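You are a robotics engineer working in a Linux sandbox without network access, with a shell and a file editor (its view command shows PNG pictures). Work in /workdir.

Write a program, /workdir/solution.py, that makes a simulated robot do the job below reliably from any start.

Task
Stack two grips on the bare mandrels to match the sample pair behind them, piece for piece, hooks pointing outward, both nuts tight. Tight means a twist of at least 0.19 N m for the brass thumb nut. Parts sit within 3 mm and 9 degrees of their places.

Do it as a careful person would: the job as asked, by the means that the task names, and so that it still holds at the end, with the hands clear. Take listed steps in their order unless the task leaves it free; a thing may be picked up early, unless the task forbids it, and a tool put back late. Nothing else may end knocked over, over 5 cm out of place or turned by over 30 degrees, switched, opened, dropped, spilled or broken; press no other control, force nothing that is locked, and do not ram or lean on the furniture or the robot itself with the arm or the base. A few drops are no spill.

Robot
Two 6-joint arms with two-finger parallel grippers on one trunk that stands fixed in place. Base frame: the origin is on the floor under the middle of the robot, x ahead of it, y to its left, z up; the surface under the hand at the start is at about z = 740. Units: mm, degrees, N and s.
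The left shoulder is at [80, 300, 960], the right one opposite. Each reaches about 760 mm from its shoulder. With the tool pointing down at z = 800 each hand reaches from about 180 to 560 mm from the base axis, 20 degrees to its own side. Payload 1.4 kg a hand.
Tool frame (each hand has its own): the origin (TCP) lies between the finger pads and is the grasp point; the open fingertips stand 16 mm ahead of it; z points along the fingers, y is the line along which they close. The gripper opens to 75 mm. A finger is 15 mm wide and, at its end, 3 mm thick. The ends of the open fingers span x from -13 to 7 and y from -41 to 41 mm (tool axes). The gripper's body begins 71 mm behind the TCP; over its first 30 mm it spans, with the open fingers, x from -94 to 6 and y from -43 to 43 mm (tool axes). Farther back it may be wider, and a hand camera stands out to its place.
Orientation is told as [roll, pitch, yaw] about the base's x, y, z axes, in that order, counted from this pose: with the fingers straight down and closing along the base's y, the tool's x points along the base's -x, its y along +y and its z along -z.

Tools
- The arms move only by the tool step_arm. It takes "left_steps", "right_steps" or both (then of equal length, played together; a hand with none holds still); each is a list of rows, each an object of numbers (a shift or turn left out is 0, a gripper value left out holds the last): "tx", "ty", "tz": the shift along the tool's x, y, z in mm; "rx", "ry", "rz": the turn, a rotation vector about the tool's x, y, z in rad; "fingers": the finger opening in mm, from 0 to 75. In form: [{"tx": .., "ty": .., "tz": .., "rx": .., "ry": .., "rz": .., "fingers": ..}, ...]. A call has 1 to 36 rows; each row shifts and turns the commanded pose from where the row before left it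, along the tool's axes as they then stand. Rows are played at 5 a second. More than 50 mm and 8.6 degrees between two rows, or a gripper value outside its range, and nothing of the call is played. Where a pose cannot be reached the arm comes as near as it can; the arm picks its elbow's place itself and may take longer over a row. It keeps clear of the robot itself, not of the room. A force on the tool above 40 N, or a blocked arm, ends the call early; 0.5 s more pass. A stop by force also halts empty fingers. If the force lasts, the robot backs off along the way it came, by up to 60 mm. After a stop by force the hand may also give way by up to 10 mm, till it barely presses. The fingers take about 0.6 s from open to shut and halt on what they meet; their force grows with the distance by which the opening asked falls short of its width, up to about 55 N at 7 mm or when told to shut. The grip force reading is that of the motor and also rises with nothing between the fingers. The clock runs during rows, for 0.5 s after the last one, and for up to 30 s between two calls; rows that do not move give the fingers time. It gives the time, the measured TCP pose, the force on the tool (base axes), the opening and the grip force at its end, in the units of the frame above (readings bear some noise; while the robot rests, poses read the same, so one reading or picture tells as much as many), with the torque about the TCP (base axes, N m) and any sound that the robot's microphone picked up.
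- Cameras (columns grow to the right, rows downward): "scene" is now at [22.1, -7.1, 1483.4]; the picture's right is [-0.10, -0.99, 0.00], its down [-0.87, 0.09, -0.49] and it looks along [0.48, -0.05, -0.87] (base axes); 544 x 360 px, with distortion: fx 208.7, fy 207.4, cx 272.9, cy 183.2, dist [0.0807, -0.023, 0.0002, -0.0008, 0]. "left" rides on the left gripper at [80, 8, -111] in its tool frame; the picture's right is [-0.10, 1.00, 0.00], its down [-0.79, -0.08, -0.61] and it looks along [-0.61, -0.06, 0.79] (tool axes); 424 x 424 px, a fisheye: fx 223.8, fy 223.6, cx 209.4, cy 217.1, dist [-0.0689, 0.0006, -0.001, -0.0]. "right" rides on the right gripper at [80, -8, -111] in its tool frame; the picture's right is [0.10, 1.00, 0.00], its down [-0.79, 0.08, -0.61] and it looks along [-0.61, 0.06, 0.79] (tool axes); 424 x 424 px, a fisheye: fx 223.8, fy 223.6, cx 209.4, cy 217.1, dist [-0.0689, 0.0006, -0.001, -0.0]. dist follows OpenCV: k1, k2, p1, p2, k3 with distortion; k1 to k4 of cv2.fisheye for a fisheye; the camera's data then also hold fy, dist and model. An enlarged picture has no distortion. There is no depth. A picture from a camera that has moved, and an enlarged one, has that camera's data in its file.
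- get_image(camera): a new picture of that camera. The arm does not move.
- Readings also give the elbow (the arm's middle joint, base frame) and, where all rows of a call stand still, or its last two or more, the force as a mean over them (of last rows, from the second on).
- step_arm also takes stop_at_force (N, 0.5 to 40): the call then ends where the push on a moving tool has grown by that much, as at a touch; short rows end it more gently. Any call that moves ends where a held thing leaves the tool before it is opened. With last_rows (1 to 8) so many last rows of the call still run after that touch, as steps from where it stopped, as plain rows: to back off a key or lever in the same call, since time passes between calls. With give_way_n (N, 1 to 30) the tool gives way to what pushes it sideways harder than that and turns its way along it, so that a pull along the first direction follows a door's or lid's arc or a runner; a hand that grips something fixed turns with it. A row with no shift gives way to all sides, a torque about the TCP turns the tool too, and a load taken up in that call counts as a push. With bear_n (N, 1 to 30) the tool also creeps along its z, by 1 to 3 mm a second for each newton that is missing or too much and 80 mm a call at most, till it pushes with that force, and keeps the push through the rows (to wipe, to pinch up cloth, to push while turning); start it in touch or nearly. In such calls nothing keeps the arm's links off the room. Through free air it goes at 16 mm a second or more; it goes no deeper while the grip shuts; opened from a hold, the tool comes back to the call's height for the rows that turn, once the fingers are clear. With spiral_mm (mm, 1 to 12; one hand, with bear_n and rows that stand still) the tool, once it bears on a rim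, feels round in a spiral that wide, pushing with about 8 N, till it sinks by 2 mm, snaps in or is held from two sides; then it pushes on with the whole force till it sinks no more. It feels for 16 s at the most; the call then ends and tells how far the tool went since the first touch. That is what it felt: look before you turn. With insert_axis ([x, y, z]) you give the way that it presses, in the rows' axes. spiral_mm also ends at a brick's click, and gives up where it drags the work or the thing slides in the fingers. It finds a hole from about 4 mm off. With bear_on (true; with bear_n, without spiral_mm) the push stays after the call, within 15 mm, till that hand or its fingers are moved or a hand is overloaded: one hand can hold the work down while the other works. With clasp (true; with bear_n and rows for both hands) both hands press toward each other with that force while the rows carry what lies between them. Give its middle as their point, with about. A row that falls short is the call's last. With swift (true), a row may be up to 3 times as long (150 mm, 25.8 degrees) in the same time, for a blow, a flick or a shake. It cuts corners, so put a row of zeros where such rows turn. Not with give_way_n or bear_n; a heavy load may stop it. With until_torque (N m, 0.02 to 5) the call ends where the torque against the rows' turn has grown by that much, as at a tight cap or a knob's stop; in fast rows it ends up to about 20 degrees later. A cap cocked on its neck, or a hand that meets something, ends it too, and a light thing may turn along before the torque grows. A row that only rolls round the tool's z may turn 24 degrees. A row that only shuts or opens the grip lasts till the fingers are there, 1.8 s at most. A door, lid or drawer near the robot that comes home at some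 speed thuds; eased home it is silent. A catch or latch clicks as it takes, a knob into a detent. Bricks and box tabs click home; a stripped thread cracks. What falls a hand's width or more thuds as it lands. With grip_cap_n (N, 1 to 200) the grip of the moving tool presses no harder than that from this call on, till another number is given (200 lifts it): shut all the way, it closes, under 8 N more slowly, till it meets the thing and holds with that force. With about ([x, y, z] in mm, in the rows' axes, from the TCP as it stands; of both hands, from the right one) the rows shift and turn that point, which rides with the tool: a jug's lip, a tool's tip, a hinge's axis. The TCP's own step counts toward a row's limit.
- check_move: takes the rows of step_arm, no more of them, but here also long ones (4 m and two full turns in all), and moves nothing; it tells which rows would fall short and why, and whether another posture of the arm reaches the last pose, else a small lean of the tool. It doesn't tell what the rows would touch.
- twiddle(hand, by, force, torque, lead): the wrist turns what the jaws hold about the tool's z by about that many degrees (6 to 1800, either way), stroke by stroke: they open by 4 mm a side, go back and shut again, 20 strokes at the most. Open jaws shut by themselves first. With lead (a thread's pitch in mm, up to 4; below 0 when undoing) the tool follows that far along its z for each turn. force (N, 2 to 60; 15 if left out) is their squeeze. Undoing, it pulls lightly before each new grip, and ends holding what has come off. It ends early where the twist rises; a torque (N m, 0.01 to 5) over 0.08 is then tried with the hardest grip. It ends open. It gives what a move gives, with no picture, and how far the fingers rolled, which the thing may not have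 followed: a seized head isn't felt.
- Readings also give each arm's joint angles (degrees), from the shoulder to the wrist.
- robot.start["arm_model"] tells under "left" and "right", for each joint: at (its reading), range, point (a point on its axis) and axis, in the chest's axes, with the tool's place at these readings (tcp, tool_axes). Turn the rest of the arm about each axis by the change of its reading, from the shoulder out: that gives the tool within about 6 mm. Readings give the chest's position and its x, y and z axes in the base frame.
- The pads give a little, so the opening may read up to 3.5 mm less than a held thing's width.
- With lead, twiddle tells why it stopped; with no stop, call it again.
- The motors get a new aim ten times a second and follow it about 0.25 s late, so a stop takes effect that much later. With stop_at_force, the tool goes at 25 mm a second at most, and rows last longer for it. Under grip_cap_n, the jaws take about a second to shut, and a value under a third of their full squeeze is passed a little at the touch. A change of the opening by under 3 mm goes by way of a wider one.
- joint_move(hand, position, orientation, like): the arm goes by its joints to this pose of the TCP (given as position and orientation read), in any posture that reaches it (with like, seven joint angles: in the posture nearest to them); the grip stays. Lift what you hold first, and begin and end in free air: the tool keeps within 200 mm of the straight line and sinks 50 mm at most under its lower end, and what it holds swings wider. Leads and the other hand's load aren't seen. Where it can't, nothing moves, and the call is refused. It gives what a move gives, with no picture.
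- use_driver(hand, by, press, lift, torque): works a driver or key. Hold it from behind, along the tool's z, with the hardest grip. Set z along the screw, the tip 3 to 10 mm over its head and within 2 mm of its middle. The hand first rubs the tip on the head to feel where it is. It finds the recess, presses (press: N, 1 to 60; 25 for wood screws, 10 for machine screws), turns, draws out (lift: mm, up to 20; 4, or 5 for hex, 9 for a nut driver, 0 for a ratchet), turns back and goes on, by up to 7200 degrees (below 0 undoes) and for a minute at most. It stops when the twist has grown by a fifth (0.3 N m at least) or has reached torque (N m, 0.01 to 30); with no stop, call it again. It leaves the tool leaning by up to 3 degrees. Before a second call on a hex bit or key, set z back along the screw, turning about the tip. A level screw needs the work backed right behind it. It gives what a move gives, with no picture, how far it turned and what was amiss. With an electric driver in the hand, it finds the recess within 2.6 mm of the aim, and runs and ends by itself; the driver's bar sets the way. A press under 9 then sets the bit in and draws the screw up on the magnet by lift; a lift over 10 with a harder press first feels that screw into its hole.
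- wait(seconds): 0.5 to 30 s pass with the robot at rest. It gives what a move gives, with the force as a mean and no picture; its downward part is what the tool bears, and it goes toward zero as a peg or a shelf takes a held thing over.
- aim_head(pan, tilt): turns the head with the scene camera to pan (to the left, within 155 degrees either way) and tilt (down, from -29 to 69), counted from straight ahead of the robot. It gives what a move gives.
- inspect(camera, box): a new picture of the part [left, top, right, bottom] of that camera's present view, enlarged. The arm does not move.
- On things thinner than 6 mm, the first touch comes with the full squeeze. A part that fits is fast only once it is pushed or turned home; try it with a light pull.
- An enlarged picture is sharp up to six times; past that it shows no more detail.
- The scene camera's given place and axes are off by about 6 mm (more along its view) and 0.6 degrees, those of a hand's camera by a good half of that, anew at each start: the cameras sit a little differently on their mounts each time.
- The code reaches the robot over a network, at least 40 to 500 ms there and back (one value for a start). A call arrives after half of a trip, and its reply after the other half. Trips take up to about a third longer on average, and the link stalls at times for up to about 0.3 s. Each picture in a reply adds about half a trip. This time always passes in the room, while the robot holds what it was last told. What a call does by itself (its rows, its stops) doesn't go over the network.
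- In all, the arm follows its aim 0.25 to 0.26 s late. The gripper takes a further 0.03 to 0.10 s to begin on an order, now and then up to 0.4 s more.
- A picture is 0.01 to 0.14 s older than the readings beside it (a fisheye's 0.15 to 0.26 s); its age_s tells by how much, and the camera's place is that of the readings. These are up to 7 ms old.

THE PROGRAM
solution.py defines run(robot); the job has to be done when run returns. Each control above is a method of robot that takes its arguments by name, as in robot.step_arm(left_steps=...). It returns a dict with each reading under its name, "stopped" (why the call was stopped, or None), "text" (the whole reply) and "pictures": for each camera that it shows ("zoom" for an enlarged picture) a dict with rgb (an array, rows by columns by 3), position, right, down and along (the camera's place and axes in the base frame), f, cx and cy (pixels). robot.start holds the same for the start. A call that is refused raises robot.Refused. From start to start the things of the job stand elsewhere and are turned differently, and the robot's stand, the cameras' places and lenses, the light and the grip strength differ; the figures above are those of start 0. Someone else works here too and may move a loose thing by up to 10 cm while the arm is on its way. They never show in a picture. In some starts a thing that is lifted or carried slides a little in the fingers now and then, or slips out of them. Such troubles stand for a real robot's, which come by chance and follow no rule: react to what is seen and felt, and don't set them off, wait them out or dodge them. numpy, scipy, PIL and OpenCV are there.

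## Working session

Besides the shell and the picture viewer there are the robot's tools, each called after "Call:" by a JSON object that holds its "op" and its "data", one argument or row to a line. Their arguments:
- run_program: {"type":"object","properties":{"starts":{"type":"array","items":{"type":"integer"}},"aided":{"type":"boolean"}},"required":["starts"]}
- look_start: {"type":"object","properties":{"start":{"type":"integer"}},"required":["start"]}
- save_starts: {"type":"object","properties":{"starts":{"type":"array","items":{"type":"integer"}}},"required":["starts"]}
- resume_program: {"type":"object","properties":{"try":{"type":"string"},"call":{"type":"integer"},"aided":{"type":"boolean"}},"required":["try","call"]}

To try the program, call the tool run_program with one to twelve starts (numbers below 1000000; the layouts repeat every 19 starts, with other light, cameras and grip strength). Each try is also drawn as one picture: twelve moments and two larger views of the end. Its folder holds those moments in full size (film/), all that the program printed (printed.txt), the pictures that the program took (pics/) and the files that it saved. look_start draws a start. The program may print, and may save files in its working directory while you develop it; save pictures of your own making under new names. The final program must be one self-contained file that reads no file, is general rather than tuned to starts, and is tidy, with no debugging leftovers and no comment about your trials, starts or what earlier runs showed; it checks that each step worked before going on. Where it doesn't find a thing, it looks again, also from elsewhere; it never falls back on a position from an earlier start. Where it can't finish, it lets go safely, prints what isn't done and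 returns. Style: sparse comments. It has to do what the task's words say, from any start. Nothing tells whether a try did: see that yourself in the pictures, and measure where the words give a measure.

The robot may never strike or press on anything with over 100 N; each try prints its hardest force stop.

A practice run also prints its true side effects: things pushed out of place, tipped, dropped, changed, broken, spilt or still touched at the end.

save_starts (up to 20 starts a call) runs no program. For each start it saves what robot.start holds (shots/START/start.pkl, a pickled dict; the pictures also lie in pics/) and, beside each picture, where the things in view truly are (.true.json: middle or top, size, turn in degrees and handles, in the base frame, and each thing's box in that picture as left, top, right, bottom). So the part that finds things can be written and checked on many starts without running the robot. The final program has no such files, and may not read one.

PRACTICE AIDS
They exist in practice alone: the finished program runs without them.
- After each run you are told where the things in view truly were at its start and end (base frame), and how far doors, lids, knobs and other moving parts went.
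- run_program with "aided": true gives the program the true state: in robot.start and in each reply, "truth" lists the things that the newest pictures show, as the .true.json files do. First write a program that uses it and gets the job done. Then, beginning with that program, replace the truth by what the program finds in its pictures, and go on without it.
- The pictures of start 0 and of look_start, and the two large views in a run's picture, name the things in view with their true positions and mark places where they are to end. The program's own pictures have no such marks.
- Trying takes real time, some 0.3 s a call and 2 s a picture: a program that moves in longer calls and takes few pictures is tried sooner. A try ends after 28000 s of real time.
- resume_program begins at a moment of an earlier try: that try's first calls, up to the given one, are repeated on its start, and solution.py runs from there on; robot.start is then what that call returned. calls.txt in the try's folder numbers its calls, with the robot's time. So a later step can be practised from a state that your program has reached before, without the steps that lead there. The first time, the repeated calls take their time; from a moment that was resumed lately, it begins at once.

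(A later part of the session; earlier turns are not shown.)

```bash
cd /workdir; cat src/h_plan.py src/i_bench.py
```

```text
# ------------------------------------------------------------------ planning

NO_WAY = math.inf
PAD = np.array([[6.0, 0, -8], [6.5, 0, 16], [-6, 0, 15.5], [-26, 0, -8]])
HOVER = 26.0


def strain(margin):
    return 8 * math.exp(-margin / 7) if margin > 3 else NO_WAY


def risk(gap):
    return 14 * math.exp(-gap / 4) if gap > 0.5 else NO_WAY


def grip_pose(thing, T, angle, lean, low, along=0.0):
    """The hand astride a thing that lies at T, its fingertips `low` above the thing's underside."""
    turn = rot("z", yaw_of(T) + angle)
    points = apply(T, thing.body.points) @ turn
    pad = PAD @ tool_axes(0, lean).T
    tip = pad[:, 2].argmin()
    level = pad[tip, 2] + np.clip(np.ptp(points[:, 2]) - low - 1, 3, 8)
    section = np.mean([np.interp(level, edge[:, 2], edge[:, 0]) for edge in (pad[tip::-1], pad[tip:])])
    p = [points[:, 0].mean() + along - section, (points[:, 1].min() + points[:, 1].max()) / 2,
         points[:, 2].min() + low - pad[tip, 2]]
    return pose(turn @ tool_axes(0, lean), turn @ p)


def span(thing, H):
    """A thing's width between the fingers."""
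    return np.ptp(apply(H, thing.body.points)[:, 1])


def way_in(room, arm, G, thing, H, opening):
    """The cost of coming to G and of leaving it, and the two offsets from G through which that goes."""
    cost = strain(arm.margin(G))
    if cost == NO_WAY:
        return NO_WAY, None
    balls, load = hand_balls(arm.side, round(opening)), load_balls(thing, H)
    gap = room.gap(arm.side, G, balls, True)
    if risk(gap) == NO_WAY:
        return NO_WAY, None
    load = np.c_[apply(G, load[:, :3]), load[:, 3]]
    snug = min(room.gaps(load).min(), 6) - 1
    rise, back = load[:, 2].max() + 45 - G[2, 3], G[:3, 2] / G[2, 2]
    best = NO_WAY, None
    for first, then in ((UP, UP), (UP, back), (back, back)):
        near = 12 * first
        far = near + 8 * first + (rise - 20) * then
        offsets = (near, (near + far) / 2, far)
        if min(room.gaps(load + [*d, 0]).min() for d in offsets) > snug:
            least = min([gap] + [room.gap(arm.side, shifted(G, d), balls, True) + 0.1 * d[2] for d in offsets])
            clear = room.gap(arm.side, shifted(G, far), balls)
            total = cost + risk(least) + risk(clear - 4) + strain(min(arm.margin(shifted(G, d)) for d in (near, far)))
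            if total < best[0]:
                best = total, (near, far)
            if total < cost + risk(gap) + 0.3:
                break
    return best


class Grasp:
    """A way to take hold of a thing, with what speaks against it."""

    def __init__(self, arm, thing, angle, lean, low, along, play):
        self.arm, self.thing, self.play = arm, thing, play
        self.style, self.way = (angle, lean, low, along), None
        skew = 0 if thing.kind == NUT else abs(wrap(angle, 180))
        self.cost = (abs(lean - 20) / 15 + max(lean - 44, 0) / 3 + abs(along) / 2 + (10 - play) / 3
                     + min(skew / 12, 3 + (90 - skew) / 12) * (2 if thing.shape == "pommel" else 1)
                     + abs(low - usual_low(thing)) / 10)

    def pose(self, T=None):
        return grip_pose(self.thing, self.thing.T if T is None else T, *self.style)

    def weigh(self, room, T=None):
        T = self.thing.T if T is None else T
        G = self.pose(T)
        if reach_margin(self.arm.side, G) < -12:
            return NO_WAY
        self.H = inv(G) @ T
        self.opening = min(span(self.thing, self.H) + 2 * self.play, OPEN)
        cost, self.way = way_in(room, self.arm, G, self.thing, self.H, self.opening)
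        cost += 6 * sum(np.linalg.norm((X - G)[:3, 3]) < 30 and angle_between(X[:3, :3], G[:3, :3]) < 12
                        for X in self.arm.failures)
        return self.cost + cost + abs(wrap(yaw_of(T) + self.style[0] - azimuth(self.arm.side, T[:3, 3]))) / 90


def usual_low(thing):
    return {"ring": 3.0, "nut": 3.5, "ferrule": 4.5, "long block": 10.0}.get(thing.shape, 7.0)


LEANS = (10, 20, 25, 30, 35, 40, 44, 48, 51)


def any_grasps(arms, thing):
    low, height = usual_low(thing), thing.body.height
    postures = [(lean, low) for lean in (0, *LEANS)]
    if height > 20:
        postures += [(lean, height - 14) for lean in (20, 35, 48, 54, 58)]
    offsets = (0,) if thing.kind == NUT else (0, -4, 4, -7)
    return [Grasp(arm, thing, angle, lean, low, along, play) for arm in arms for angle in range(0, 360, 15)
            for lean, low in postures for along in offsets for play in (10, 5)
            if abs(wrap(yaw_of(thing.T) + angle - azimuth(arm.side, thing.middle))) < 125]


def cheapest(options, weigh, count=1, limit=NO_WAY):
    """The few options of least weight, as pairs of weight and option; none weighs less than its cost."""
    found = []
    for option in sorted(options, key=lambda o: o.cost):
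        if option.cost >= (found[-1][0] if len(found) == count else limit):
            break
        weight = weigh(option)
        if weight < limit:
            found = sorted(found + [(weight, option)], key=lambda f: f[0])[:count]
    return found


def threading(room, arm, stack, thing, H):
    """The cost of threading a held thing, its yaw on the mandrel and how far it can be lowered."""
    balls = hand_balls(arm.side, round(span(thing, H) + 12))
    full = TIP_Z - stack.seat(stack.kinds.index(thing.kind, stack.count))
    yaws = {"pommel": (0,), "nut": range(0, 360, 15)}.get(thing.shape, (0, 180))
    best = NO_WAY, None, None
    for yaw in yaws:
        X = stack.foot @ at(z=TIP_Z, yaw=yaw) @ inv(H)
        if reach_margin(arm.side, X) < -12:
            continue
        cost = strain(arm.margin(shifted(X, HOVER * UP)) - 3) + max(180 - tilt_of(X) - 30, 0) / 2
        if thing.kind == NUT:
            cost += abs(wrap(yaw_of(X) + 180 - azimuth(arm.side, X[:3, 3])) - 45) / 45
        depth = min(full, (64 + H[2, 3]) / max(-H[2, 2], 0.3))
        for d in np.linspace(0, depth, 5):
            low = shifted(X, -d * UP)
            if arm.margin(low) < 5 or room.gap(arm.side, low, balls) < 14:
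                depth = d - depth / 4
                break
        cost += (full - depth) / 30 if depth >= min(full, 40) else NO_WAY
        if cost < best[0]:
            best = cost, yaw, depth
    return best


def direct_grasps(room, arms, stack, thing):
    """The grasps with which a thing can go straight onto the stack; their cost includes the threading."""
    grasps = []
    for arm in arms:
        for lean in LEANS[:-2]:
            for angle in (0,) if thing.kind == NUT else (0, 180):
                low = usual_low(thing)
                cost = threading(room, arm, stack, thing, inv(grip_pose(thing, np.eye(4), angle, lean, low)))[0]
                for turn in range(0, 360, 15) if thing.kind == NUT else (angle,):
                    for along, play in ((0, 10), (0, 5), (4, 5), (-4, 5))[:2 if thing.kind == NUT else 4]:
                        grasps.append(Grasp(arm, thing, turn, lean, low, along, play))
                        grasps[-1].cost += cost
    return [g for g in grasps if g.cost < NO_WAY]


class Spot:
    """A pose in which to put a held thing down."""

    def __init__(self, T, cost):
        self.T, self.cost, self.way = T, cost, None


def awkwardness(side, G):
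    p = G[:3, 3]
    return (abs(wrap(yaw_of(G) + 180 - azimuth(side, p))) / 90) ** 2 + strain(reach_margin(side, G) - 10) \
        + max(350 - math.hypot(p[0] - 60, p[1] - 300 * SIDES[side]), 0) / 25


def put_down(room, plate, arm, thing, H, takers=()):
    """The best free spot for a held thing, if possible one from which one of the `takers` gets it."""
    takers = sorted((g for g in takers if g.play == 10), key=lambda g: g.cost)
    takers = [(g, g.pose(np.eye(4))) for g in takers if thing.kind != NUT or g.style[0] % 90 == 0][:4]
    spots, reach = [], np.linalg.norm(thing.body.points[:, :2], axis=1).max()
    for x in range(280, 530, 35):
        for y in plate[1, 3] + np.arange(-440, 441, 40):
            free = room.gaps(np.array([x, y, TABLE_Z, reach]))
            if free < 22 or math.hypot(x - 60, y - 300 * SIDES[arm.side]) > 640:
                continue
            for yaw in range(0, 360, 30):
                T = at(x, y, TABLE_Z, yaw)
                cost = awkwardness(arm.side, T @ inv(H)) + 40 / free + abs(y - plate[1, 3]) / 400
                if cost < NO_WAY:
                    onward = min([g.cost + awkwardness(g.arm.side, T @ G) for g, G in takers] + [40])
                    spots.append(Spot(T, cost + onward * bool(takers)))

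    def weigh(spot):
        cost, spot.way = way_in(room, arm, spot.T @ inv(H), thing, H, span(thing, H) + 16)
        if takers and cost < NO_WAY:
            cost += min([g.weigh(room, spot.T) - g.cost for g, _ in takers] + [40])
        return spot.cost + cost

    return (cheapest(sorted(spots, key=lambda s: s.cost)[:80], weigh) or [(NO_WAY, None)])[0]


def drag_way(room, arms, thing):
    """The best way to draw a thing to where it can be grasped: arm, first and last pose, and offset to come by."""
    top = apply(thing.T, thing.body.points)
    top = top[top[:, 2] > top[:, 2].max() - 3].mean(0)
    tips = np.vstack([body.V[-2:].reshape(-1, 3) for body in FINGERS.values()])
    load = np.c_[apply(thing.T, thing.body.points[::3]), np.zeros(len(thing.body.points[::3]))]
    snug = min(room.gaps(load).min() - 1, 5)
    postures = []
    for arm in arms:
        for aside, lean, roll in itertools.product((0, -20, 20, -50, 50), (0, 20, 40, 50, 55, 59, 63), range(-90, 91, 30)):
            R = tool_axes(azimuth(arm.side, top) + aside, lean) @ rot("z", roll)
            low = tips @ R.T
            G = pose(R, top - low[low[:, 2] < low[:, 2].min() + 1].mean(0))
            back = 30 * unit(UP - outward(arm.side, top))
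            cost = min(arm.margin(G), arm.margin(shifted(G, back)))
            cost = strain(cost) + lean / 30 + abs(roll) / 90 + abs(aside) / 50
            if cost < NO_WAY:
                postures.append((cost + risk(room.gap(arm.side, G, hand_balls(arm.side, 0)) - 3), arm, G, back))
    postures = sorted((p for p in postures if p[0] < NO_WAY), key=lambda p: p[0])[:12]
    best = NO_WAY, None
    for turn in range(0, 360, 30) if postures else ():
        d = rot("z", turn) @ [70.0, 0, 0]
        steps = [d * t for t in (0.25, 0.5, 0.75, 1)]
        if min(room.gaps(load + [*s, 0]).min() for s in steps) < snug:
            continue
        for cost, arm, G, back in postures:
            cost += strain(arm.margin(shifted(G, d))) + 2 * d @ outward(arm.side, top) / 70
            cost += risk(min(room.gap(arm.side, shifted(G, s), hand_balls(arm.side, 0)) for s in steps) - 3)
            if cost < best[0]:
                there = Thing(thing.kind, shifted(thing.T, d))
                cost += (cheapest(any_grasps(arms, there), lambda g: g.weigh(room), limit=15) or [(30,)])[0][0]
                best = min(best, (cost, (arm, G, shifted(G, d), back)), key=lambda b: b[0])
                break
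    return best[1]


def nut_grip(stack, heading, lean):
    T = stack.piece(-1)[1]
    return grip_pose(Thing(NUT, T), T, heading - yaw_of(T), lean, 4.5)


def nut_stroke(room, arms, stack):
    """The arm, its lean, and the first and last heading of the best stroke for turning a nut down."""
    best = -NO_WAY, None
    for arm in arms:
        for lean in (15, 20, 25, 30, 35):
            first = None
            for heading in range(120, -121, -5):
                G = nut_grip(stack, heading, lean)
                if arm.margin(G) > 11 and room.gap(arm.side, G, hand_balls(arm.side, 44)) > 12:
                    first = heading if first is None else min(first, heading + 150)
                    if first - heading >= 45:
                        best = max(best, (first - heading - 1.5 * lean, (arm, lean, first, heading)), key=lambda b: b[0])
                else:
                    first = None
    return best[1]


# ------------------------------------------------------------------- the job

GRIP = 25.0


class Trouble(Exception):
    pass


def level(T):
    return at(T[0, 3], T[1, 3], TABLE_Z, yaw_of(T))


def park_pose(side):
    return round_about(side, 100 * SIDES[side], 320, 980, 10)


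class Bench:
    """What is known of the things on the bench, and the looking that tells it."""

    def __init__(self, robot):
        self.robot = robot
        self.plate = self.sample = self.scene = None
        self.stacks, self.samples, self.things = [], [], []

    def fixed(self, without=None, finished=False):
        """The fixture and the sample with all that is or will be on them, but for one mandrel."""
        items = [(body, self.plate @ T) for body, T in fixture_members()[1:]] + [(PLATE, self.sample)]
        items += [piece for stack in self.stacks + self.samples for piece in stack.pieces(finished)]
        return [(body, T) for body, T in items if not without or np.linalg.norm((T - without.foot)[:2, 3]) > 5]

    def loose(self, without=None):
        return [(t.body, t.T) for t in self.things if t is not without]

    def room(self, thing=None, stack=None, finished=False):
        return Room(self.fixed(stack, finished) + self.loose(thing))

    def wanted(self):
        return [kind for stack in self.stacks for kind in stack.wanted]

    def close_up(self, point, focal):
        lens = self.scene.lens
        half = np.array([lens.w, lens.h]) / 2 * lens.fx / focal
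        middle = np.clip(self.scene.pixels(np.array(point, float)), half, [lens.w, lens.h] - half)
        box = np.r_[middle - half, middle + half].astype(int).tolist()
        return View(self.robot.inspect(camera="scene", box=box)["pictures"]["zoom"])

    def find_plates(self, pan, tilt):
        self.robot.aim_head(pan=pan, tilt=tilt)
        self.scene = View(self.robot.get_image(camera="scene")["pictures"]["scene"])
        rough = find_labels(self.scene)
        if rough is None:
            return False
        plate = fit_plate(self.close_up(apply(rough[0], [-10, 0, 60]), 1300), fixture_members(), rough[:1])
        if plate is None:
            return False
        view = self.close_up(apply(rough[1], [-10, 0, 65]), 1400)
        sample = fit_plate(view, fixture_members()[:2], [rough[1], plate @ at(x=(inv(plate) @ rough[1])[0, 3])])
        if sample is None:
            return False
        readings = {side: read_stack(view, sample @ at(y=s * MANDREL_Y)) for side, s in SIDES.items()}
        self.plate, self.sample = plate, sample
        self.samples = [Stack(sample, side, kinds, len(kinds)) for side, (kinds, _) in readings.items()]
        self.stacks = [Stack(plate, side, kinds) for side, (kinds, _) in readings.items()]
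        return all(cost < 7 for _, cost in readings.values())

    def survey(self):
        """Find the loose parts anew with the head's camera, but for those that the stacks hide."""
        fixed, eye = self.fixed(), inv(self.scene.C)
        hidden = [t for t in self.things if self.scene.behind(fixed, 4).visible(apply(eye @ t.T, t.body.points)).mean() < 0.8]
        sightings = [[Thing(t.kind, t.T, 100)] for t in hidden]
        for x in (375, 650):
            for y in (-390, 0, 390):
                sightings += find_things(self.close_up([x, self.plate[1, 3] + y, TABLE_Z + 10], 900), fixed)
        self.things = sort_out(sightings, self.wanted())

    def sight_fixture(self, arm, close=None, held=()):
        """Correct an arm's idea of its own pose from a look at the fixture."""
        pieces = [(body, inv(self.plate) @ T) for stack in self.stacks for body, T in stack.pieces()]
        body = Group(fixture_members() + pieces)
        views = [v.behind(self.loose() + list(held), 2) for v in (arm.wide(), close) if v]
        T = self.plate
        if arm.slack.spread(arm.read, inv(arm.T) @ T)[:3].max() > 4:
            starts = search(views[0], body, [T @ at(yaw=a) for a in (-6, -3, 0, 3, 6)], 36, 2, 4)
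            T = max((refine(views[:1], body, X, (15, 15, 15, 4, 4, 4), (6, 5, 4, 3, 2, 1)) for X in starts),
                    key=lambda f: f.merit).T
        else:
            T = refine(views[:1], body, T, (4, 4, 4, 1, 1, 1), (4, 3, 2, 1.5, 1)).T
        fit = refine(views, body, T, (4, 4, 4, 1, 1, 1), (4, 3, 2, 1.5, 1, 1))
        if fit.score > 0.3:
            arm.learn(fit, self.plate, (0.1, 0.1, 0.1, 0.03, 0.03, 0.03))
        return fit.score > 0.3

    def sight_thing(self, arm, thing, reach):
        """Bring a thing's pose, and the arm's idea of its own, up to date from the hand's camera."""
        spread = arm.slack.spread(arm.read, inv(arm.T) @ thing.T)
        view = arm.zoom(thing.middle, 32 + reach).behind(self.fixed() + self.loose(thing))
        turns = [(0, 0, a) for a in (-12, -6, 6, 12) if thing.kind != NUT]
        fit = locate(view, thing.body, thing.T, (8, 8, 3, 1, 1, 10 if turns else 0.1), reach, turns)
        if fit.score < 0.36:
            return False
        miss = np.linalg.norm((fit.T - thing.T)[:2, 3])
        loose = 4 if miss < 2.5 * math.hypot(4, spread[:2].max()) and reach > 8 else 100
        thing.T = level(arm.learn(fit, at(*thing.T[:2, 3], TABLE_Z, yaw_of(fit.T)), (loose, loose, 0.2, 0.1, 0.1, 100)))
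        return True

    def sight_piece(self, arm, stack, k):
        """How far above its place a piece is seen on its mandrel; None if it is not seen there."""
        body, T = stack.piece(k)
        lower = copy.copy(stack)
        lower.count = k
        others = self.fixed(stack) + self.loose() + lower.pieces() + [(BAR, stack.foot), (THREAD, stack.foot)]
        view = arm.zoom(apply(T, body.points.mean(0)), 45).behind(others, 1.5)
        fits = [refine([view], body, T @ at(z=z), (1, 1, 2, 0.3, 0.3, 3), (3, 2, 1.3, 1)) for z in (-3, 0, 3)]
        fit = max(fits, key=lambda f: f.score)
        return offset(T, fit.T)[2] if fit.score > 0.3 else None
```

```bash
cd /workdir; cat src/j_hand.py src/k_job.py src/x_dev.py src/x_go.py src/x_nut.py mk.sh
```

```text
class Hand:
    """An arm at work on the bench, and what it holds."""

    def __init__(self, robot, side, bench):
        self.arm, self.side, self.bench = Arm(robot, side), side, bench
        self.thing = self.H = None
        self.way_out, self.parked = [], False

    def balls(self):
        balls = hand_balls(self.side, round(max(self.arm.width, self.arm.opening)))
        return np.vstack([balls, load_balls(self.thing, self.H)]) if self.thing else balls

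    def sure(self, stop):
        if stop:
            raise Trouble(f"the {self.side} arm stopped: {stop}")

    def leave(self):
        """Back out of a tight place the way that was noted on going in."""
        path = [self.arm.T]
        for T, step in zip(self.way_out[::-1], (7, 14)):
            path += between(path[-1], T, step)
        self.sure(self.arm.follow(path[1:]))
        self.way_out = []

    def travel(self, T):
        arm = self.arm
        self.leave()
        if arm.lag > 12:
            arm.jump(arm.T)
        poses = route(self.bench.room(), self.side, arm.T, T, self.balls(), self.thing is not None)
        if poses is None:
            raise Trouble(f"no free way for the {self.side} arm")
        self.parked = False
        self.sure(arm.follow(paced(poses, arm.T, 34 if self.thing else 45)))
        self.sure("it fell short" if arm.lag > 16 else None)

    def park(self):
        if not self.parked:
            self.travel(park_pose(self.side))
            self.parked = True

    def get_bearings(self):
        """Look at the fixture from a few sides, to learn how the arm's readings err."""
        arm, plate = self.arm, self.bench.plate[:3, 3]
        bearing = azimuth(self.side, plate)
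        distance = math.hypot(plate[0] - 60, plate[1] - 300 * SIDES[self.side])
        seen = 0
        for aside, back, z, lean in ((0, 170, 985, 10), (-55, 110, 960, 20), (55, 110, 960, 20)):
            T = pose(tool_axes(bearing + aside, lean), plate * [1, 1, 0] + rot("z", bearing + aside) @ [-back, 0, z])
            while arm.margin(T) < 15 and distance > 400:
                T = shifted(T, -20 * outward(self.side, T[:3, 3]))
            if arm.margin(T) >= 15:
                self.travel(T)
                seen += self.bench.sight_fixture(arm)
        return seen > 0

    def holds(self):
        return self.thing is not None and self.arm.width > 6

    def sight_held(self):
        """See how the held thing sits in the fingers; give back the picture."""
        arm, body = self.arm, self.thing.body
        if abs(arm.width + 1.5 - span(self.thing, self.H)) > 6:
            raise Trouble(f"the {self.thing.name} is not between the fingers as it should be")
        T = arm.T @ self.H
        view = arm.zoom(apply(T, body.points.mean(0) * [1, 1, 0.3]), 48 if self.thing.shape == "pommel" else 42)
        spin = 0.1 if self.thing.kind == NUT else 4
        fit = refine([view], body, T, (2, 2, 2, 1.5, 1.5, spin))
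        turns = [a * self.H[1, :3] for a in (-24, -12, 12, 24)]
        slid = locate(view, body, T, (5, 5, 5, 10, 10, 3 * spin), 10, turns)
        if slid.score > 1.12 * fit.score:
            fit = slid
        if fit.score < 0.3:
            raise Trouble(f"the {self.thing.name} is not seen in the fingers")
        self.H = inv(arm.T) @ fit.T
        return view

    def find(self, thing, reach):
        if not self.bench.sight_thing(self.arm, thing, reach):
            self.bench.things.remove(thing)
            raise Trouble(f"the {thing.name} is not where it was")

    def pick(self, grasp):
        """Lift a thing; give back False if it lies so that the grasp has to be chosen anew."""
        arm, bench, thing = self.arm, self.bench, grasp.thing
        arm.opening = grasp.opening
        arm.failures.append(grasp.pose())
        self.travel(shifted(grasp.pose(), grasp.way[1]))
        before = thing.T
        self.find(thing, 20)
        away = np.linalg.norm((thing.T - before)[:2, 3])
        if grasp.weigh(bench.room(thing)) == NO_WAY or away > 22:
            return False
        near, far = grasp.way
        self.sure(arm.correct(shifted(grasp.pose(), far)) if away > 4 else None)
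        self.way_out = [shifted(grasp.pose(), far)]
        self.sure(arm.correct(shifted(grasp.pose(), near), 12))
        self.find(thing, 6)
        G = grasp.pose()
        self.sure(arm.settle(shifted(G, near), (1.5, 1.5, 4), 2))
        self.way_out = [shifted(G, far), shifted(G, 1.6 * near)]
        self.sure(arm.correct(G, 4) or arm.settle(G, (1.5, 1.5, 1.5), 3))
        if arm.T[2, 3] - G[2, 3] > 4:
            raise Trouble(f"something is under the fingers at the {thing.name}")
        self.sure(arm.set_fingers(0, grip_cap_n=GRIP))
        self.thing, self.H = thing, inv(arm.T) @ thing.T
        self.H[1, 3] += span(thing, self.H) / 2 - apply(self.H, thing.body.points)[:, 1].max()
        bench.things.remove(thing)
        self.leave()
        self.sight_held()
        arm.failures.pop()
        return True

    def let_go(self):
        thing, self.thing = self.thing, None
        self.arm.set_fingers(min(self.arm.width + 18, OPEN), 2)
        return thing

    def put(self, takers=()):
        """Set the held thing down on a free spot, if possible where one of the `takers` gets it."""
        arm, bench = self.arm, self.bench
        _, spot = put_down(bench.room(finished=True), bench.plate, arm, self.thing, self.H, takers)
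        if spot is None:
            raise Trouble(f"no room to put the {self.thing.name} down")
        near, far = spot.way
        self.travel(shifted(spot.T @ inv(self.H), far))
        self.sight_held()
        G = spot.T @ inv(self.H)
        self.way_out = [shifted(G, far), shifted(G, near)]
        self.sure(arm.correct(shifted(G, near), 12) or arm.correct(shifted(G, -4 * UP), 3))
        self.thing.T = level(arm.T @ self.H)
        bench.things.append(self.let_go())
        self.leave()

    def drag(self, thing, first, last, back):
        """Draw a thing along the bench with the shut fingers' tips on its top."""
        arm, before = self.arm, thing.T
        arm.opening = 0.0
        self.travel(shifted(first, back))
        self.find(thing, 20)
        first, last = (shifted(T, (thing.T - before)[:3, 3]) for T in (first, last))
        self.way_out = [shifted(first, back)]
        self.sure(arm.correct(shifted(first, 8 * UP)) or arm.settle(shifted(first, 8 * UP), (2, 2, 4), 2))
        self.sure(arm.play(between(arm.aim, shifted(arm.aim, -18 * UP), 3)))
        self.way_out = [shifted(last, back), shifted(last, 16 * UP)]
        self.sure(arm.play(between(arm.aim, shifted(arm.aim, (last - first)[:3, 3]), 5)))
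        thing.T = shifted(thing.T, (last - first)[:3, 3])
        self.leave()

    def depth(self, stack):
        """How far the held thing's underside is below the mandrel's tip."""
        return TIP_Z - (inv(stack.foot) @ self.arm.T @ self.H)[2, 3]

    def over(self, stack, yaw, height, aside=(0, 0)):
        return stack.foot @ at(*aside, TIP_Z + height, yaw) @ inv(self.H)

    def line_up(self, stack, yaw, aside):
        """Bring the held thing's hole over the mandrel's tip, always sinking, so that no joint turns back."""
        arm, bench = self.arm, self.bench
        for height in (19, 13, 8, 4.5, 1.5):
            if height < -self.depth(stack) - 1:
                self.sure(arm.correct(self.over(stack, yaw, height, aside)))
            if height in (19, 8):
                view = self.sight_held()
                if not bench.sight_fixture(arm, view, [(self.thing.body, arm.T @ self.H)]):
                    raise Trouble("the fixture is not seen from the hand")

    def sink(self, stack, aim, enough, wiggles=(), step=4.0):
        """Aim the held thing at a depth, wiggling it where it is held up; tell whether it got deep enough."""
        arm = self.arm
        down = shifted(arm.aim, (self.depth(stack) - aim + arm.read[2, 3] - arm.aim[2, 3]) * UP)
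        self.sure(arm.play(between(arm.aim, down, step)))
        for x, y, yaw in wiggles:
            if self.depth(stack) > enough:
                break
            axis = pose(stack.foot[:3, :3], (arm.T @ self.H)[:3, 3])
            self.sure(arm.play(between(arm.aim, axis @ at(x, y, 0, yaw) @ inv(axis) @ down, 1.5, 2)))
        return self.depth(stack) > enough

    def lower_onto(self, stack, yaw, depth, aside):
        self.line_up(stack, yaw, aside)
        if self.thing.kind == NUT:
            return self.sink(stack, 22, 6, [(2.5 * x, 2.5 * y, 0) for x, y in ((1, 0), (0, 1), (-1, 0), (0, -1))])
        wiggles = [(0, 0, 4), (0, 0, -4), (3, 0, 7), (-3, 0, -7), (-5, 0, 0), (5, 0, 0)]
        enough = min(depth - 4, 31)
        if not (self.sink(stack, 14, 5) and self.sink(stack, enough + 11, enough, wiggles)):
            return False
        return depth < 45 or self.sink(stack, depth + 2, enough, step=7.0)

    def thread(self, stack):
        """Thread the held thing onto the stack; tell whether that could be done from this grasp."""
        arm, bench = self.arm, self.bench
        cost, yaw, depth = threading(bench.room(None, stack), arm, stack, self.thing, self.H)
        if cost == NO_WAY:
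            return False
        stack.nut_gap = 6.0
        hover = self.over(stack, yaw, HOVER)
        try:
            self.travel(hover)
            for aside in ((0, 0), (0, 0), (1, 1.2), (-1, -1.2), (-1, 1.2), (1, -1.2)):
                self.sight_held()
                cost, yaw, depth = threading(bench.room(None, stack), arm, stack, self.thing, self.H)
                if cost == NO_WAY or angle_between(self.over(stack, yaw, 0)[:3, :3], hover[:3, :3]) > 40:
                    return False
                self.way_out = [self.over(stack, yaw, HOVER)]
                if self.lower_onto(stack, yaw, depth, aside):
                    break
                self.leave()
            else:
                return False
        except Trouble:
            if self.holds():
                raise
        thing = self.let_go()
        self.way_out = [T for T in self.way_out for _ in range(2)]
        self.leave()
        if np.linalg.norm((arm.T - hover)[:3, 3]) > 25:
            self.travel(hover)
        if bench.sight_piece(arm, stack, stack.count) is None:
            raise Trouble(f"the {thing.name} is not on its mandrel")
        stack.count += 1
        return True

    def turn_nut(self, stack, lean, first, last, step, **options):
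        path = [nut_grip(stack, h, lean) for h in np.linspace(first, last, math.ceil(abs(last - first) / step) + 1)]
        return self.arm.follow(path[1:], **options)

    def take_nut(self, stack, lean, heading, grip):
        arm = self.arm
        self.sure(arm.settle(nut_grip(stack, heading, lean), (1, 1, 2), 3) or arm.set_fingers(0, grip_cap_n=grip))
        if abs(arm.width - 23.5) > 3:
            raise Trouble("the nut is not between the fingers")

    def screw(self, stack, lean, first, last):
        """Run the nut down stroke by stroke, and tighten it."""
        arm, bench = self.arm, self.bench
        arm.opening = 42.0
        self.travel(shifted(nut_grip(stack, first, lean), 30 * UP))
        bench.sight_fixture(arm)
        for count in range(45):
            self.way_out = [shifted(nut_grip(stack, first, lean), 30 * UP)]
            if count % 3 == 0:
                self.sure(arm.correct(nut_grip(stack, first, lean)) if count == 0 else None)
                rise = bench.sight_piece(arm, stack, stack.count - 1)
            self.take_nut(stack, lean, first, 20)
            stop = self.turn_nut(stack, lean, first, last, 6, until_torque=0.25)
            heading = wrap(yaw_of(arm.T) + 180)
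            stack.nut_gap = max(stack.nut_gap - (first - heading) / 360, 0)
            arm.set_fingers(42.0)
            self.sure(self.turn_nut(stack, lean, heading, first, 8))
            if stop and self.tighten(stack, lean, first):
                break
        stack.tight = True
        self.leave()

    def tighten(self, stack, lean, first):
        return True


class Job:
    def __init__(self, robot):
        self.bench = Bench(robot)
        self.hands = {side: Hand(robot, side, self.bench) for side in SIDES}
        self.arms = [hand.arm for hand in self.hands.values()]

    def use(self, arm=None):
        """Park the hands, but for that of the given arm."""
        for hand in self.hands.values():
            if hand.arm is not arm:
                hand.park()
        return self.hands[arm.side] if arm else None

    def prepare(self):
        for hand in self.hands.values():
            hand.arm.find_fingers()
            hand.arm.jump(park_pose(hand.side))
            hand.parked = True
        if not any(self.bench.find_plates(*head) for head in ((0, 58), (20, 52), (-20, 52), (0, 45))):
            raise Trouble("the fixture and the sample were not found")
        self.bench.survey()
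        for arm in self.arms:
            self.use(arm).get_bearings()

    def takers(self, thing):
        """The grasps that bring a thing straight to the stack that needs its kind soonest."""
        stacks = [s for s in self.bench.stacks if thing.kind in s.wanted]
        stack = min(stacks, key=lambda s: s.wanted.index(thing.kind), default=None)
        return direct_grasps(self.bench.room(thing, stack), self.arms, stack, thing) if stack else []

    def restaging(self, thing, takers):
        """The cheapest grasp for moving a thing to a better spot, and its cost."""
        bench, ways = self.bench, [(NO_WAY, None)]
        room, later = bench.room(thing), bench.room(thing, finished=True)
        for arm in self.arms:
            for cost, grasp in cheapest(any_grasps([arm], thing), lambda g: g.weigh(room)):
                ways.append((cost + 4 + put_down(later, bench.plate, arm, thing, grasp.H, takers)[0], grasp))
        return min(ways, key=lambda w: w[0])

    def restage(self, thing):
        takers = self.takers(thing)
        cost, grasp = self.restaging(thing, takers)
        if cost < NO_WAY and self.use(grasp.arm).pick(grasp):
            self.use(grasp.arm).put(takers)
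        return cost < NO_WAY

    def options(self, stack, thing):
        """The best way to start bringing a thing to a stack: its cost, the grasp, and who is to take over."""
        room = self.bench.room(thing)
        direct = direct_grasps(self.bench.room(thing, stack), self.arms, stack, thing)
        cost, grasp = (cheapest(direct, lambda g: g.weigh(room)) or [(NO_WAY, None)])[0]
        if cost > 5 + min((g.cost for g in direct), default=0):
            return min((cost, grasp, None), (*self.restaging(thing, direct), direct), key=lambda w: w[0])
        return cost, grasp, None

    def grasp_cost(self, thing, room, limit=NO_WAY):
        return (cheapest(any_grasps(self.arms, thing), lambda g: g.weigh(room), limit=limit) or [(NO_WAY,)])[0][0]

    def clear_early(self):
        """Move a thing that the growing stacks would put out of reach; tell whether there was one."""
        bench = self.bench
        now, later = Room(bench.fixed()), Room(bench.fixed(finished=True))
        for thing in bench.things:
            if thing.checked is not thing.T and np.linalg.norm((thing.T - bench.plate)[:2, 3]) < 260:
                cost = self.grasp_cost(thing, later, 16)
                if cost > 8 and cost > self.grasp_cost(thing, now, 16) + 5 and self.restage(thing):
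                    return True
            thing.checked = thing.T
        return False

    def make_way(self, thing):
        """Move what hinders grasping a thing, or else draw the thing away; tell whether that was done."""
        bench = self.bench
        for other in sorted(bench.things, key=lambda t: np.linalg.norm(t.middle - thing.middle))[1:5]:
            room = Room(bench.fixed() + [(t.body, t.T) for t in bench.things if t not in (thing, other)])
            if self.grasp_cost(thing, room, 25) < NO_WAY and self.restage(other):
                return True
        way = drag_way(bench.room(thing), self.arms, thing)
        if way:
            self.use(way[0]).drag(thing, *way[1:])
        return way is not None

    def step(self):
        bench = self.bench
        for stack in bench.stacks:
            if not stack.wanted and not stack.tight:
                stroke = nut_stroke(bench.room(None, stack), self.arms, stack)
                if stroke is None:
                    raise Trouble(f"the {stack.side} nut cannot be turned")
                return self.use(stroke[0]).screw(stack, *stroke[1:])
        if self.clear_early():
            return None
        pairs = [(stack, thing) for stack in bench.stacks for thing in bench.things if stack.wanted[:1] == [thing.kind]]
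        if not pairs:
            raise Trouble("the next piece is not to be seen")
        cost, grasp, takers, stack = min(((*self.options(*pair), pair[0]) for pair in pairs), key=lambda c: c[0])
        if cost == NO_WAY:
            if not any(self.make_way(thing) for _, thing in pairs):
                raise Trouble("there is no way to get the next piece")
            return None
        hand = self.use(grasp.arm)
        if hand.pick(grasp) and (takers or not hand.thread(stack)):
            hand.put(takers or self.takers(hand.thing))
        return None

    def recover(self):
        """Empty the hands, take them out of the way and look at the bench again."""
        for hand in self.hands.values():
            if hand.holds():
                hand.put(self.takers(hand.thing))
            elif not hand.parked:
                hand.let_go()
        self.use()
        self.bench.survey()

    def work(self):
        troubles, upset = 0, False
        while troubles < 25 and not all(stack.tight for stack in self.bench.stacks):
            try:
                if upset:
                    self.recover()
                    upset = False
                self.step()
            except Trouble as trouble:
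                print(f"Trouble: {trouble}.")
                troubles, upset = troubles + 1, True
        self.use()


import pickle, time, os, traceback, io
np.set_printoptions(precision=1,suppress=True,linewidth=220)
LAST=[None]; LOGF=open('log.txt','w'); CALLS=[0]; NOW=[0.0]; TRUTH=[None]; NS=[0]; T0=time.time()
def log(*a): print('%4d %6.1f'%(CALLS[0],NOW[0]),*a,file=LOGF,flush=True)
def bgr(a): return np.ascontiguousarray(a[:,:,::-1])
def snap(tag,view,items):
    NS[0]+=1; im=bgr((255*(view.rgb/255)**.7).astype(np.uint8))
    for b,T in items:
        for u in view.outline(b,T)[1]: x,y=np.round(u).astype(int); im[y,x]=(0,255,0)
    cv2.putText(im,'%d c%d %s'%(NS[0],CALLS[0],tag),(3,14),0,.45,(0,255,255),1); cv2.imwrite('d%04d.jpg'%NS[0],im,[cv2.IMWRITE_JPEG_QUALITY,85]); return 'd%04d'%NS[0]
class Proxy:
    def __init__(s,r): s.r=r; s.start=r.start; s.Refused=r.Refused
    def __getattr__(s,n):
        f=getattr(s.r,n)
        def g(**k):
            CALLS[0]+=1; r=f(**k); NOW[0]=r.get('t',NOW[0]); TRUTH[0]=r.get('truth') or TRUTH[0]
            LAST[0]=r
            if r.get('sound') or r.get('stopped'): log('   !!',r.get('sound'),r.get('stopped'))
            return r
        return g
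def wrapm(cls,name,before=None,after=None):
    f=getattr(cls,name)
    def g(self,*a,**k):
        if before: before(self,*a,**k)
        r=f(self,*a,**k)
        if after: after(r,self,*a,**k)
        return r
    setattr(cls,name,g)
def state(A): return 'T %s lag %s %s F %s Mz %.2f w %.1f'%(A.T[:3,3],A.read[:3,3]-A.aim[:3,3],np.degrees(logm(A.read[:3,:3]@A.aim[:3,:3].T)),A.force,A.torque[2],A.width)
wrapm(Arm,'play',after=lambda r,A,aims,**k: aims and log('      play',A.side[0],len(aims),state(A)))
FITS=[]
_refine=refine
def refine(views,body,T,*a,**k):
    f=_refine(views,body,T,*a,**k); f.views,f.body=views,body; FITS.append(f); del FITS[:-30]; return f
_locate=locate
LOC=[None]
def locate(*a,**k): LOC[0]=f=_locate(*a,**k); return f
def sd(f): return np.sqrt(np.diag(np.linalg.inv(f.info/9+1e-6*np.eye(6))))
def a_fix(r,B,arm,*a,**k):
    f=FITS[-1]; log('   fixture',r,'%.2f'%f.score,'off',offset(B.plate,f.T),[snap('fix',v,[(f.body,f.T)]) for v in PRE])
PRE=[]
_learn=Arm.learn
def learn(self,fit,*a,**k): return _learn(self,fit,*a,**k)
def a_fix(r,B,arm,*a,**k):
    f=FITS[-1]; log('   fixture',r,'%.2f'%f.score,'off',offset(B.plate,f.T),[snap('fix',v,[(f.body,f.T)]) for v in f.views])
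wrapm(Bench,'sight_fixture',after=a_fix)
OLD=[None]
def a_thing(r,B,arm,thing,*a,**k):
    f=LOC[0]; log('   see',thing.name,r,'%.2f'%f.score,'off',offset(OLD[0],f.T),'->',offset(OLD[0],thing.T)[[0,1,5]],snap(thing.name,f.views[0],[(f.body,f.T)]))
wrapm(Bench,'sight_thing',lambda B,arm,thing,*a,**k:OLD.__setitem__(0,thing.T),a_thing)
_held=Hand.sight_held
def sight_held(h,*a,**k):
    H=h.H; LOC[0]=None
    try: return _held(h,*a,**k)
    finally:
        if LOC[0]: log('   held %.2f %.2f'%(FITS[-5].score,LOC[0].score),'moved',offset(H,h.H),snap('held',LOC[0].views[0],[(h.thing.body,h.arm.T@h.H)]))
Hand.sight_held=sight_held
wrapm(Hand,'pick',lambda h,g:log('PICK',h.side,g.thing.name,g.thing.T[:2,3],'%.0f'%yaw_of(g.thing.T),g.style,g.play,'way',g.way))
wrapm(Hand,'put',lambda h,*a:log('PUT',h.thing.name),lambda r,h,*a:log('   put at',h.bench.things[-1].T[:2,3]))
wrapm(Hand,'thread',lambda h,s:log('THREAD',h.thing.name,s.side),lambda r,h,s:log('   threaded',r))
wrapm(Hand,'sink',lambda h,s,*a,**k:log('   sink from',offset(s.foot@at(z=TIP_Z),h.arm.T@h.H)),lambda r,h,s,*a,**k:log('   sunk',r,offset(s.foot@at(z=TIP_Z),h.arm.T@h.H)))
def a_piece(r,B,arm,s,k):
    f=max(FITS[-3:],key=lambda f:f.score); log('   piece',s.kinds[k],r and round(r,1),'%.2f'%f.score,'len %d'%f.length,offset(s.piece(k)[1],f.T),snap('piece',f.views[0],[(f.body,f.T)]))
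wrapm(Bench,'sight_piece',after=a_piece)
wrapm(Hand,'screw',lambda h,s,*a:log('SCREW',h.side,s.side,a))
wrapm(Hand,'drag',lambda h,t,*a:log('DRAG',h.side,t.name,a[0][:3,3],a[1][:3,3]))
wrapm(Trouble,'__init__',lambda e,m:log('TROUBLE',m))
wrapm(Hand,'let_go',lambda h:log('   let go',(h.arm.T@h.H)[:3,3]))
wrapm(Bench,'survey',after=lambda r,B:log('SURVEY',len(B.things),[(t.name,*t.T[:2,3].astype(int).tolist(),int(t.merit)) for t in B.things]))
def save(job):
    B=job.bench
    d=dict(plate=B.plate,sample=B.sample,scene=(B.scene.lens.__dict__,B.scene.C),stacks=[s.__dict__ for s in B.stacks],samples=[s.__dict__ for s in B.samples],things=[(t.kind,t.T) for t in B.things],
           hands={s:(h.parked,{k:v for k,v in h.arm.__dict__.items() if k not in('robot','slack','lens')},h.arm.lens.__dict__,h.arm.slack.__dict__) for s,h in job.hands.items()})
    pickle.dump(d,open('s%04d.pkl'%CALLS[0],'wb'))
def make(cls,d): o=cls.__new__(cls); o.__dict__.update(d); return o
def load(robot,fn):
    d=pickle.load(open(fn,'rb')); job=make(Job,{}); B=job.bench=Bench(robot); B.plate,B.sample=d['plate'],d['sample']
    B.scene=make(View,dict(lens=make(Lens,d['scene'][0]),C=d['scene'][1],screens=[]))
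    B.stacks=[make(Stack,s) for s in d['stacks']]; B.samples=[make(Stack,s) for s in d['samples']]; B.things=[Thing(*t) for t in d['things']]; job.hands={}
    for s,(parked,a,lens,slack) in d['hands'].items():
        arm=make(Arm,dict(a,robot=robot,lens=make(Lens,lens),slack=make(Slack,slack)))
        job.hands[s]=make(Hand,dict(arm=arm,side=s,bench=B,thing=None,H=None,parked=parked,way_out=[]))
    job.arms=[h.arm for h in job.hands.values()]; CALLS[0]=int(fn[-8:-4]); return job
wrapm(Job,'step',lambda j:(save(j),log('STEP real %.0f'%(time.time()-T0),[s.count for s in j.bench.stacks])))
def run(robot):
    robot=Proxy(robot); job=Job(robot); job.prepare()
    try:
        for k in range(6): job.step()
    except Trouble as e: log('TROUBLE',e); print(e)

Stack_seat=Stack.seat
def tighten(h,stack,lean,first):
    arm=h.arm; grip=200 if stack.side=='left' else 35
    mid=first-25
    h.turn_nut(stack,lean,first,mid,8); h.take_nut(stack,lean,mid,grip); out=[]
    y0=yaw_of(arm.read)
    for k in range(1,41):
        stop=arm.follow([nut_grip(stack,mid-k,lean)]); r=LAST[0]
        log('TQ',k,'turned %.1f'%wrap(y0-yaw_of(arm.read)),'M',arm.torque*100,'F',arm.force,'grip',r[h.side+'_gripper_force'],arm.width,r.get('sound'),stop)
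        if k==1: log(r['text'])
        if stop or r.get('sound') or arm.torque[2]>(1.6 if grip>100 else .5): break
    arm.set_fingers(42.0,2); h.turn_nut(stack,lean,mid-k,first,8)
    return k<40 or stack.nut_gap<.5
Hand.tighten=tighten
def run(robot):
    robot=Proxy(robot); job=Job(robot); job.prepare()
    for s in job.bench.stacks: s.kinds=[NUT]; s.seat=lambda k:128
    Job.clear_early=lambda j:False
    global save; save=lambda j:0
    job.work()
#!/bin/bash
cd /workdir; cat src/[a-w]_*.py $(for f in "$@"; do echo src/x_$f.py; done) > solution.py; python3 -m py_compile solution.py && wc -l solution.py
```

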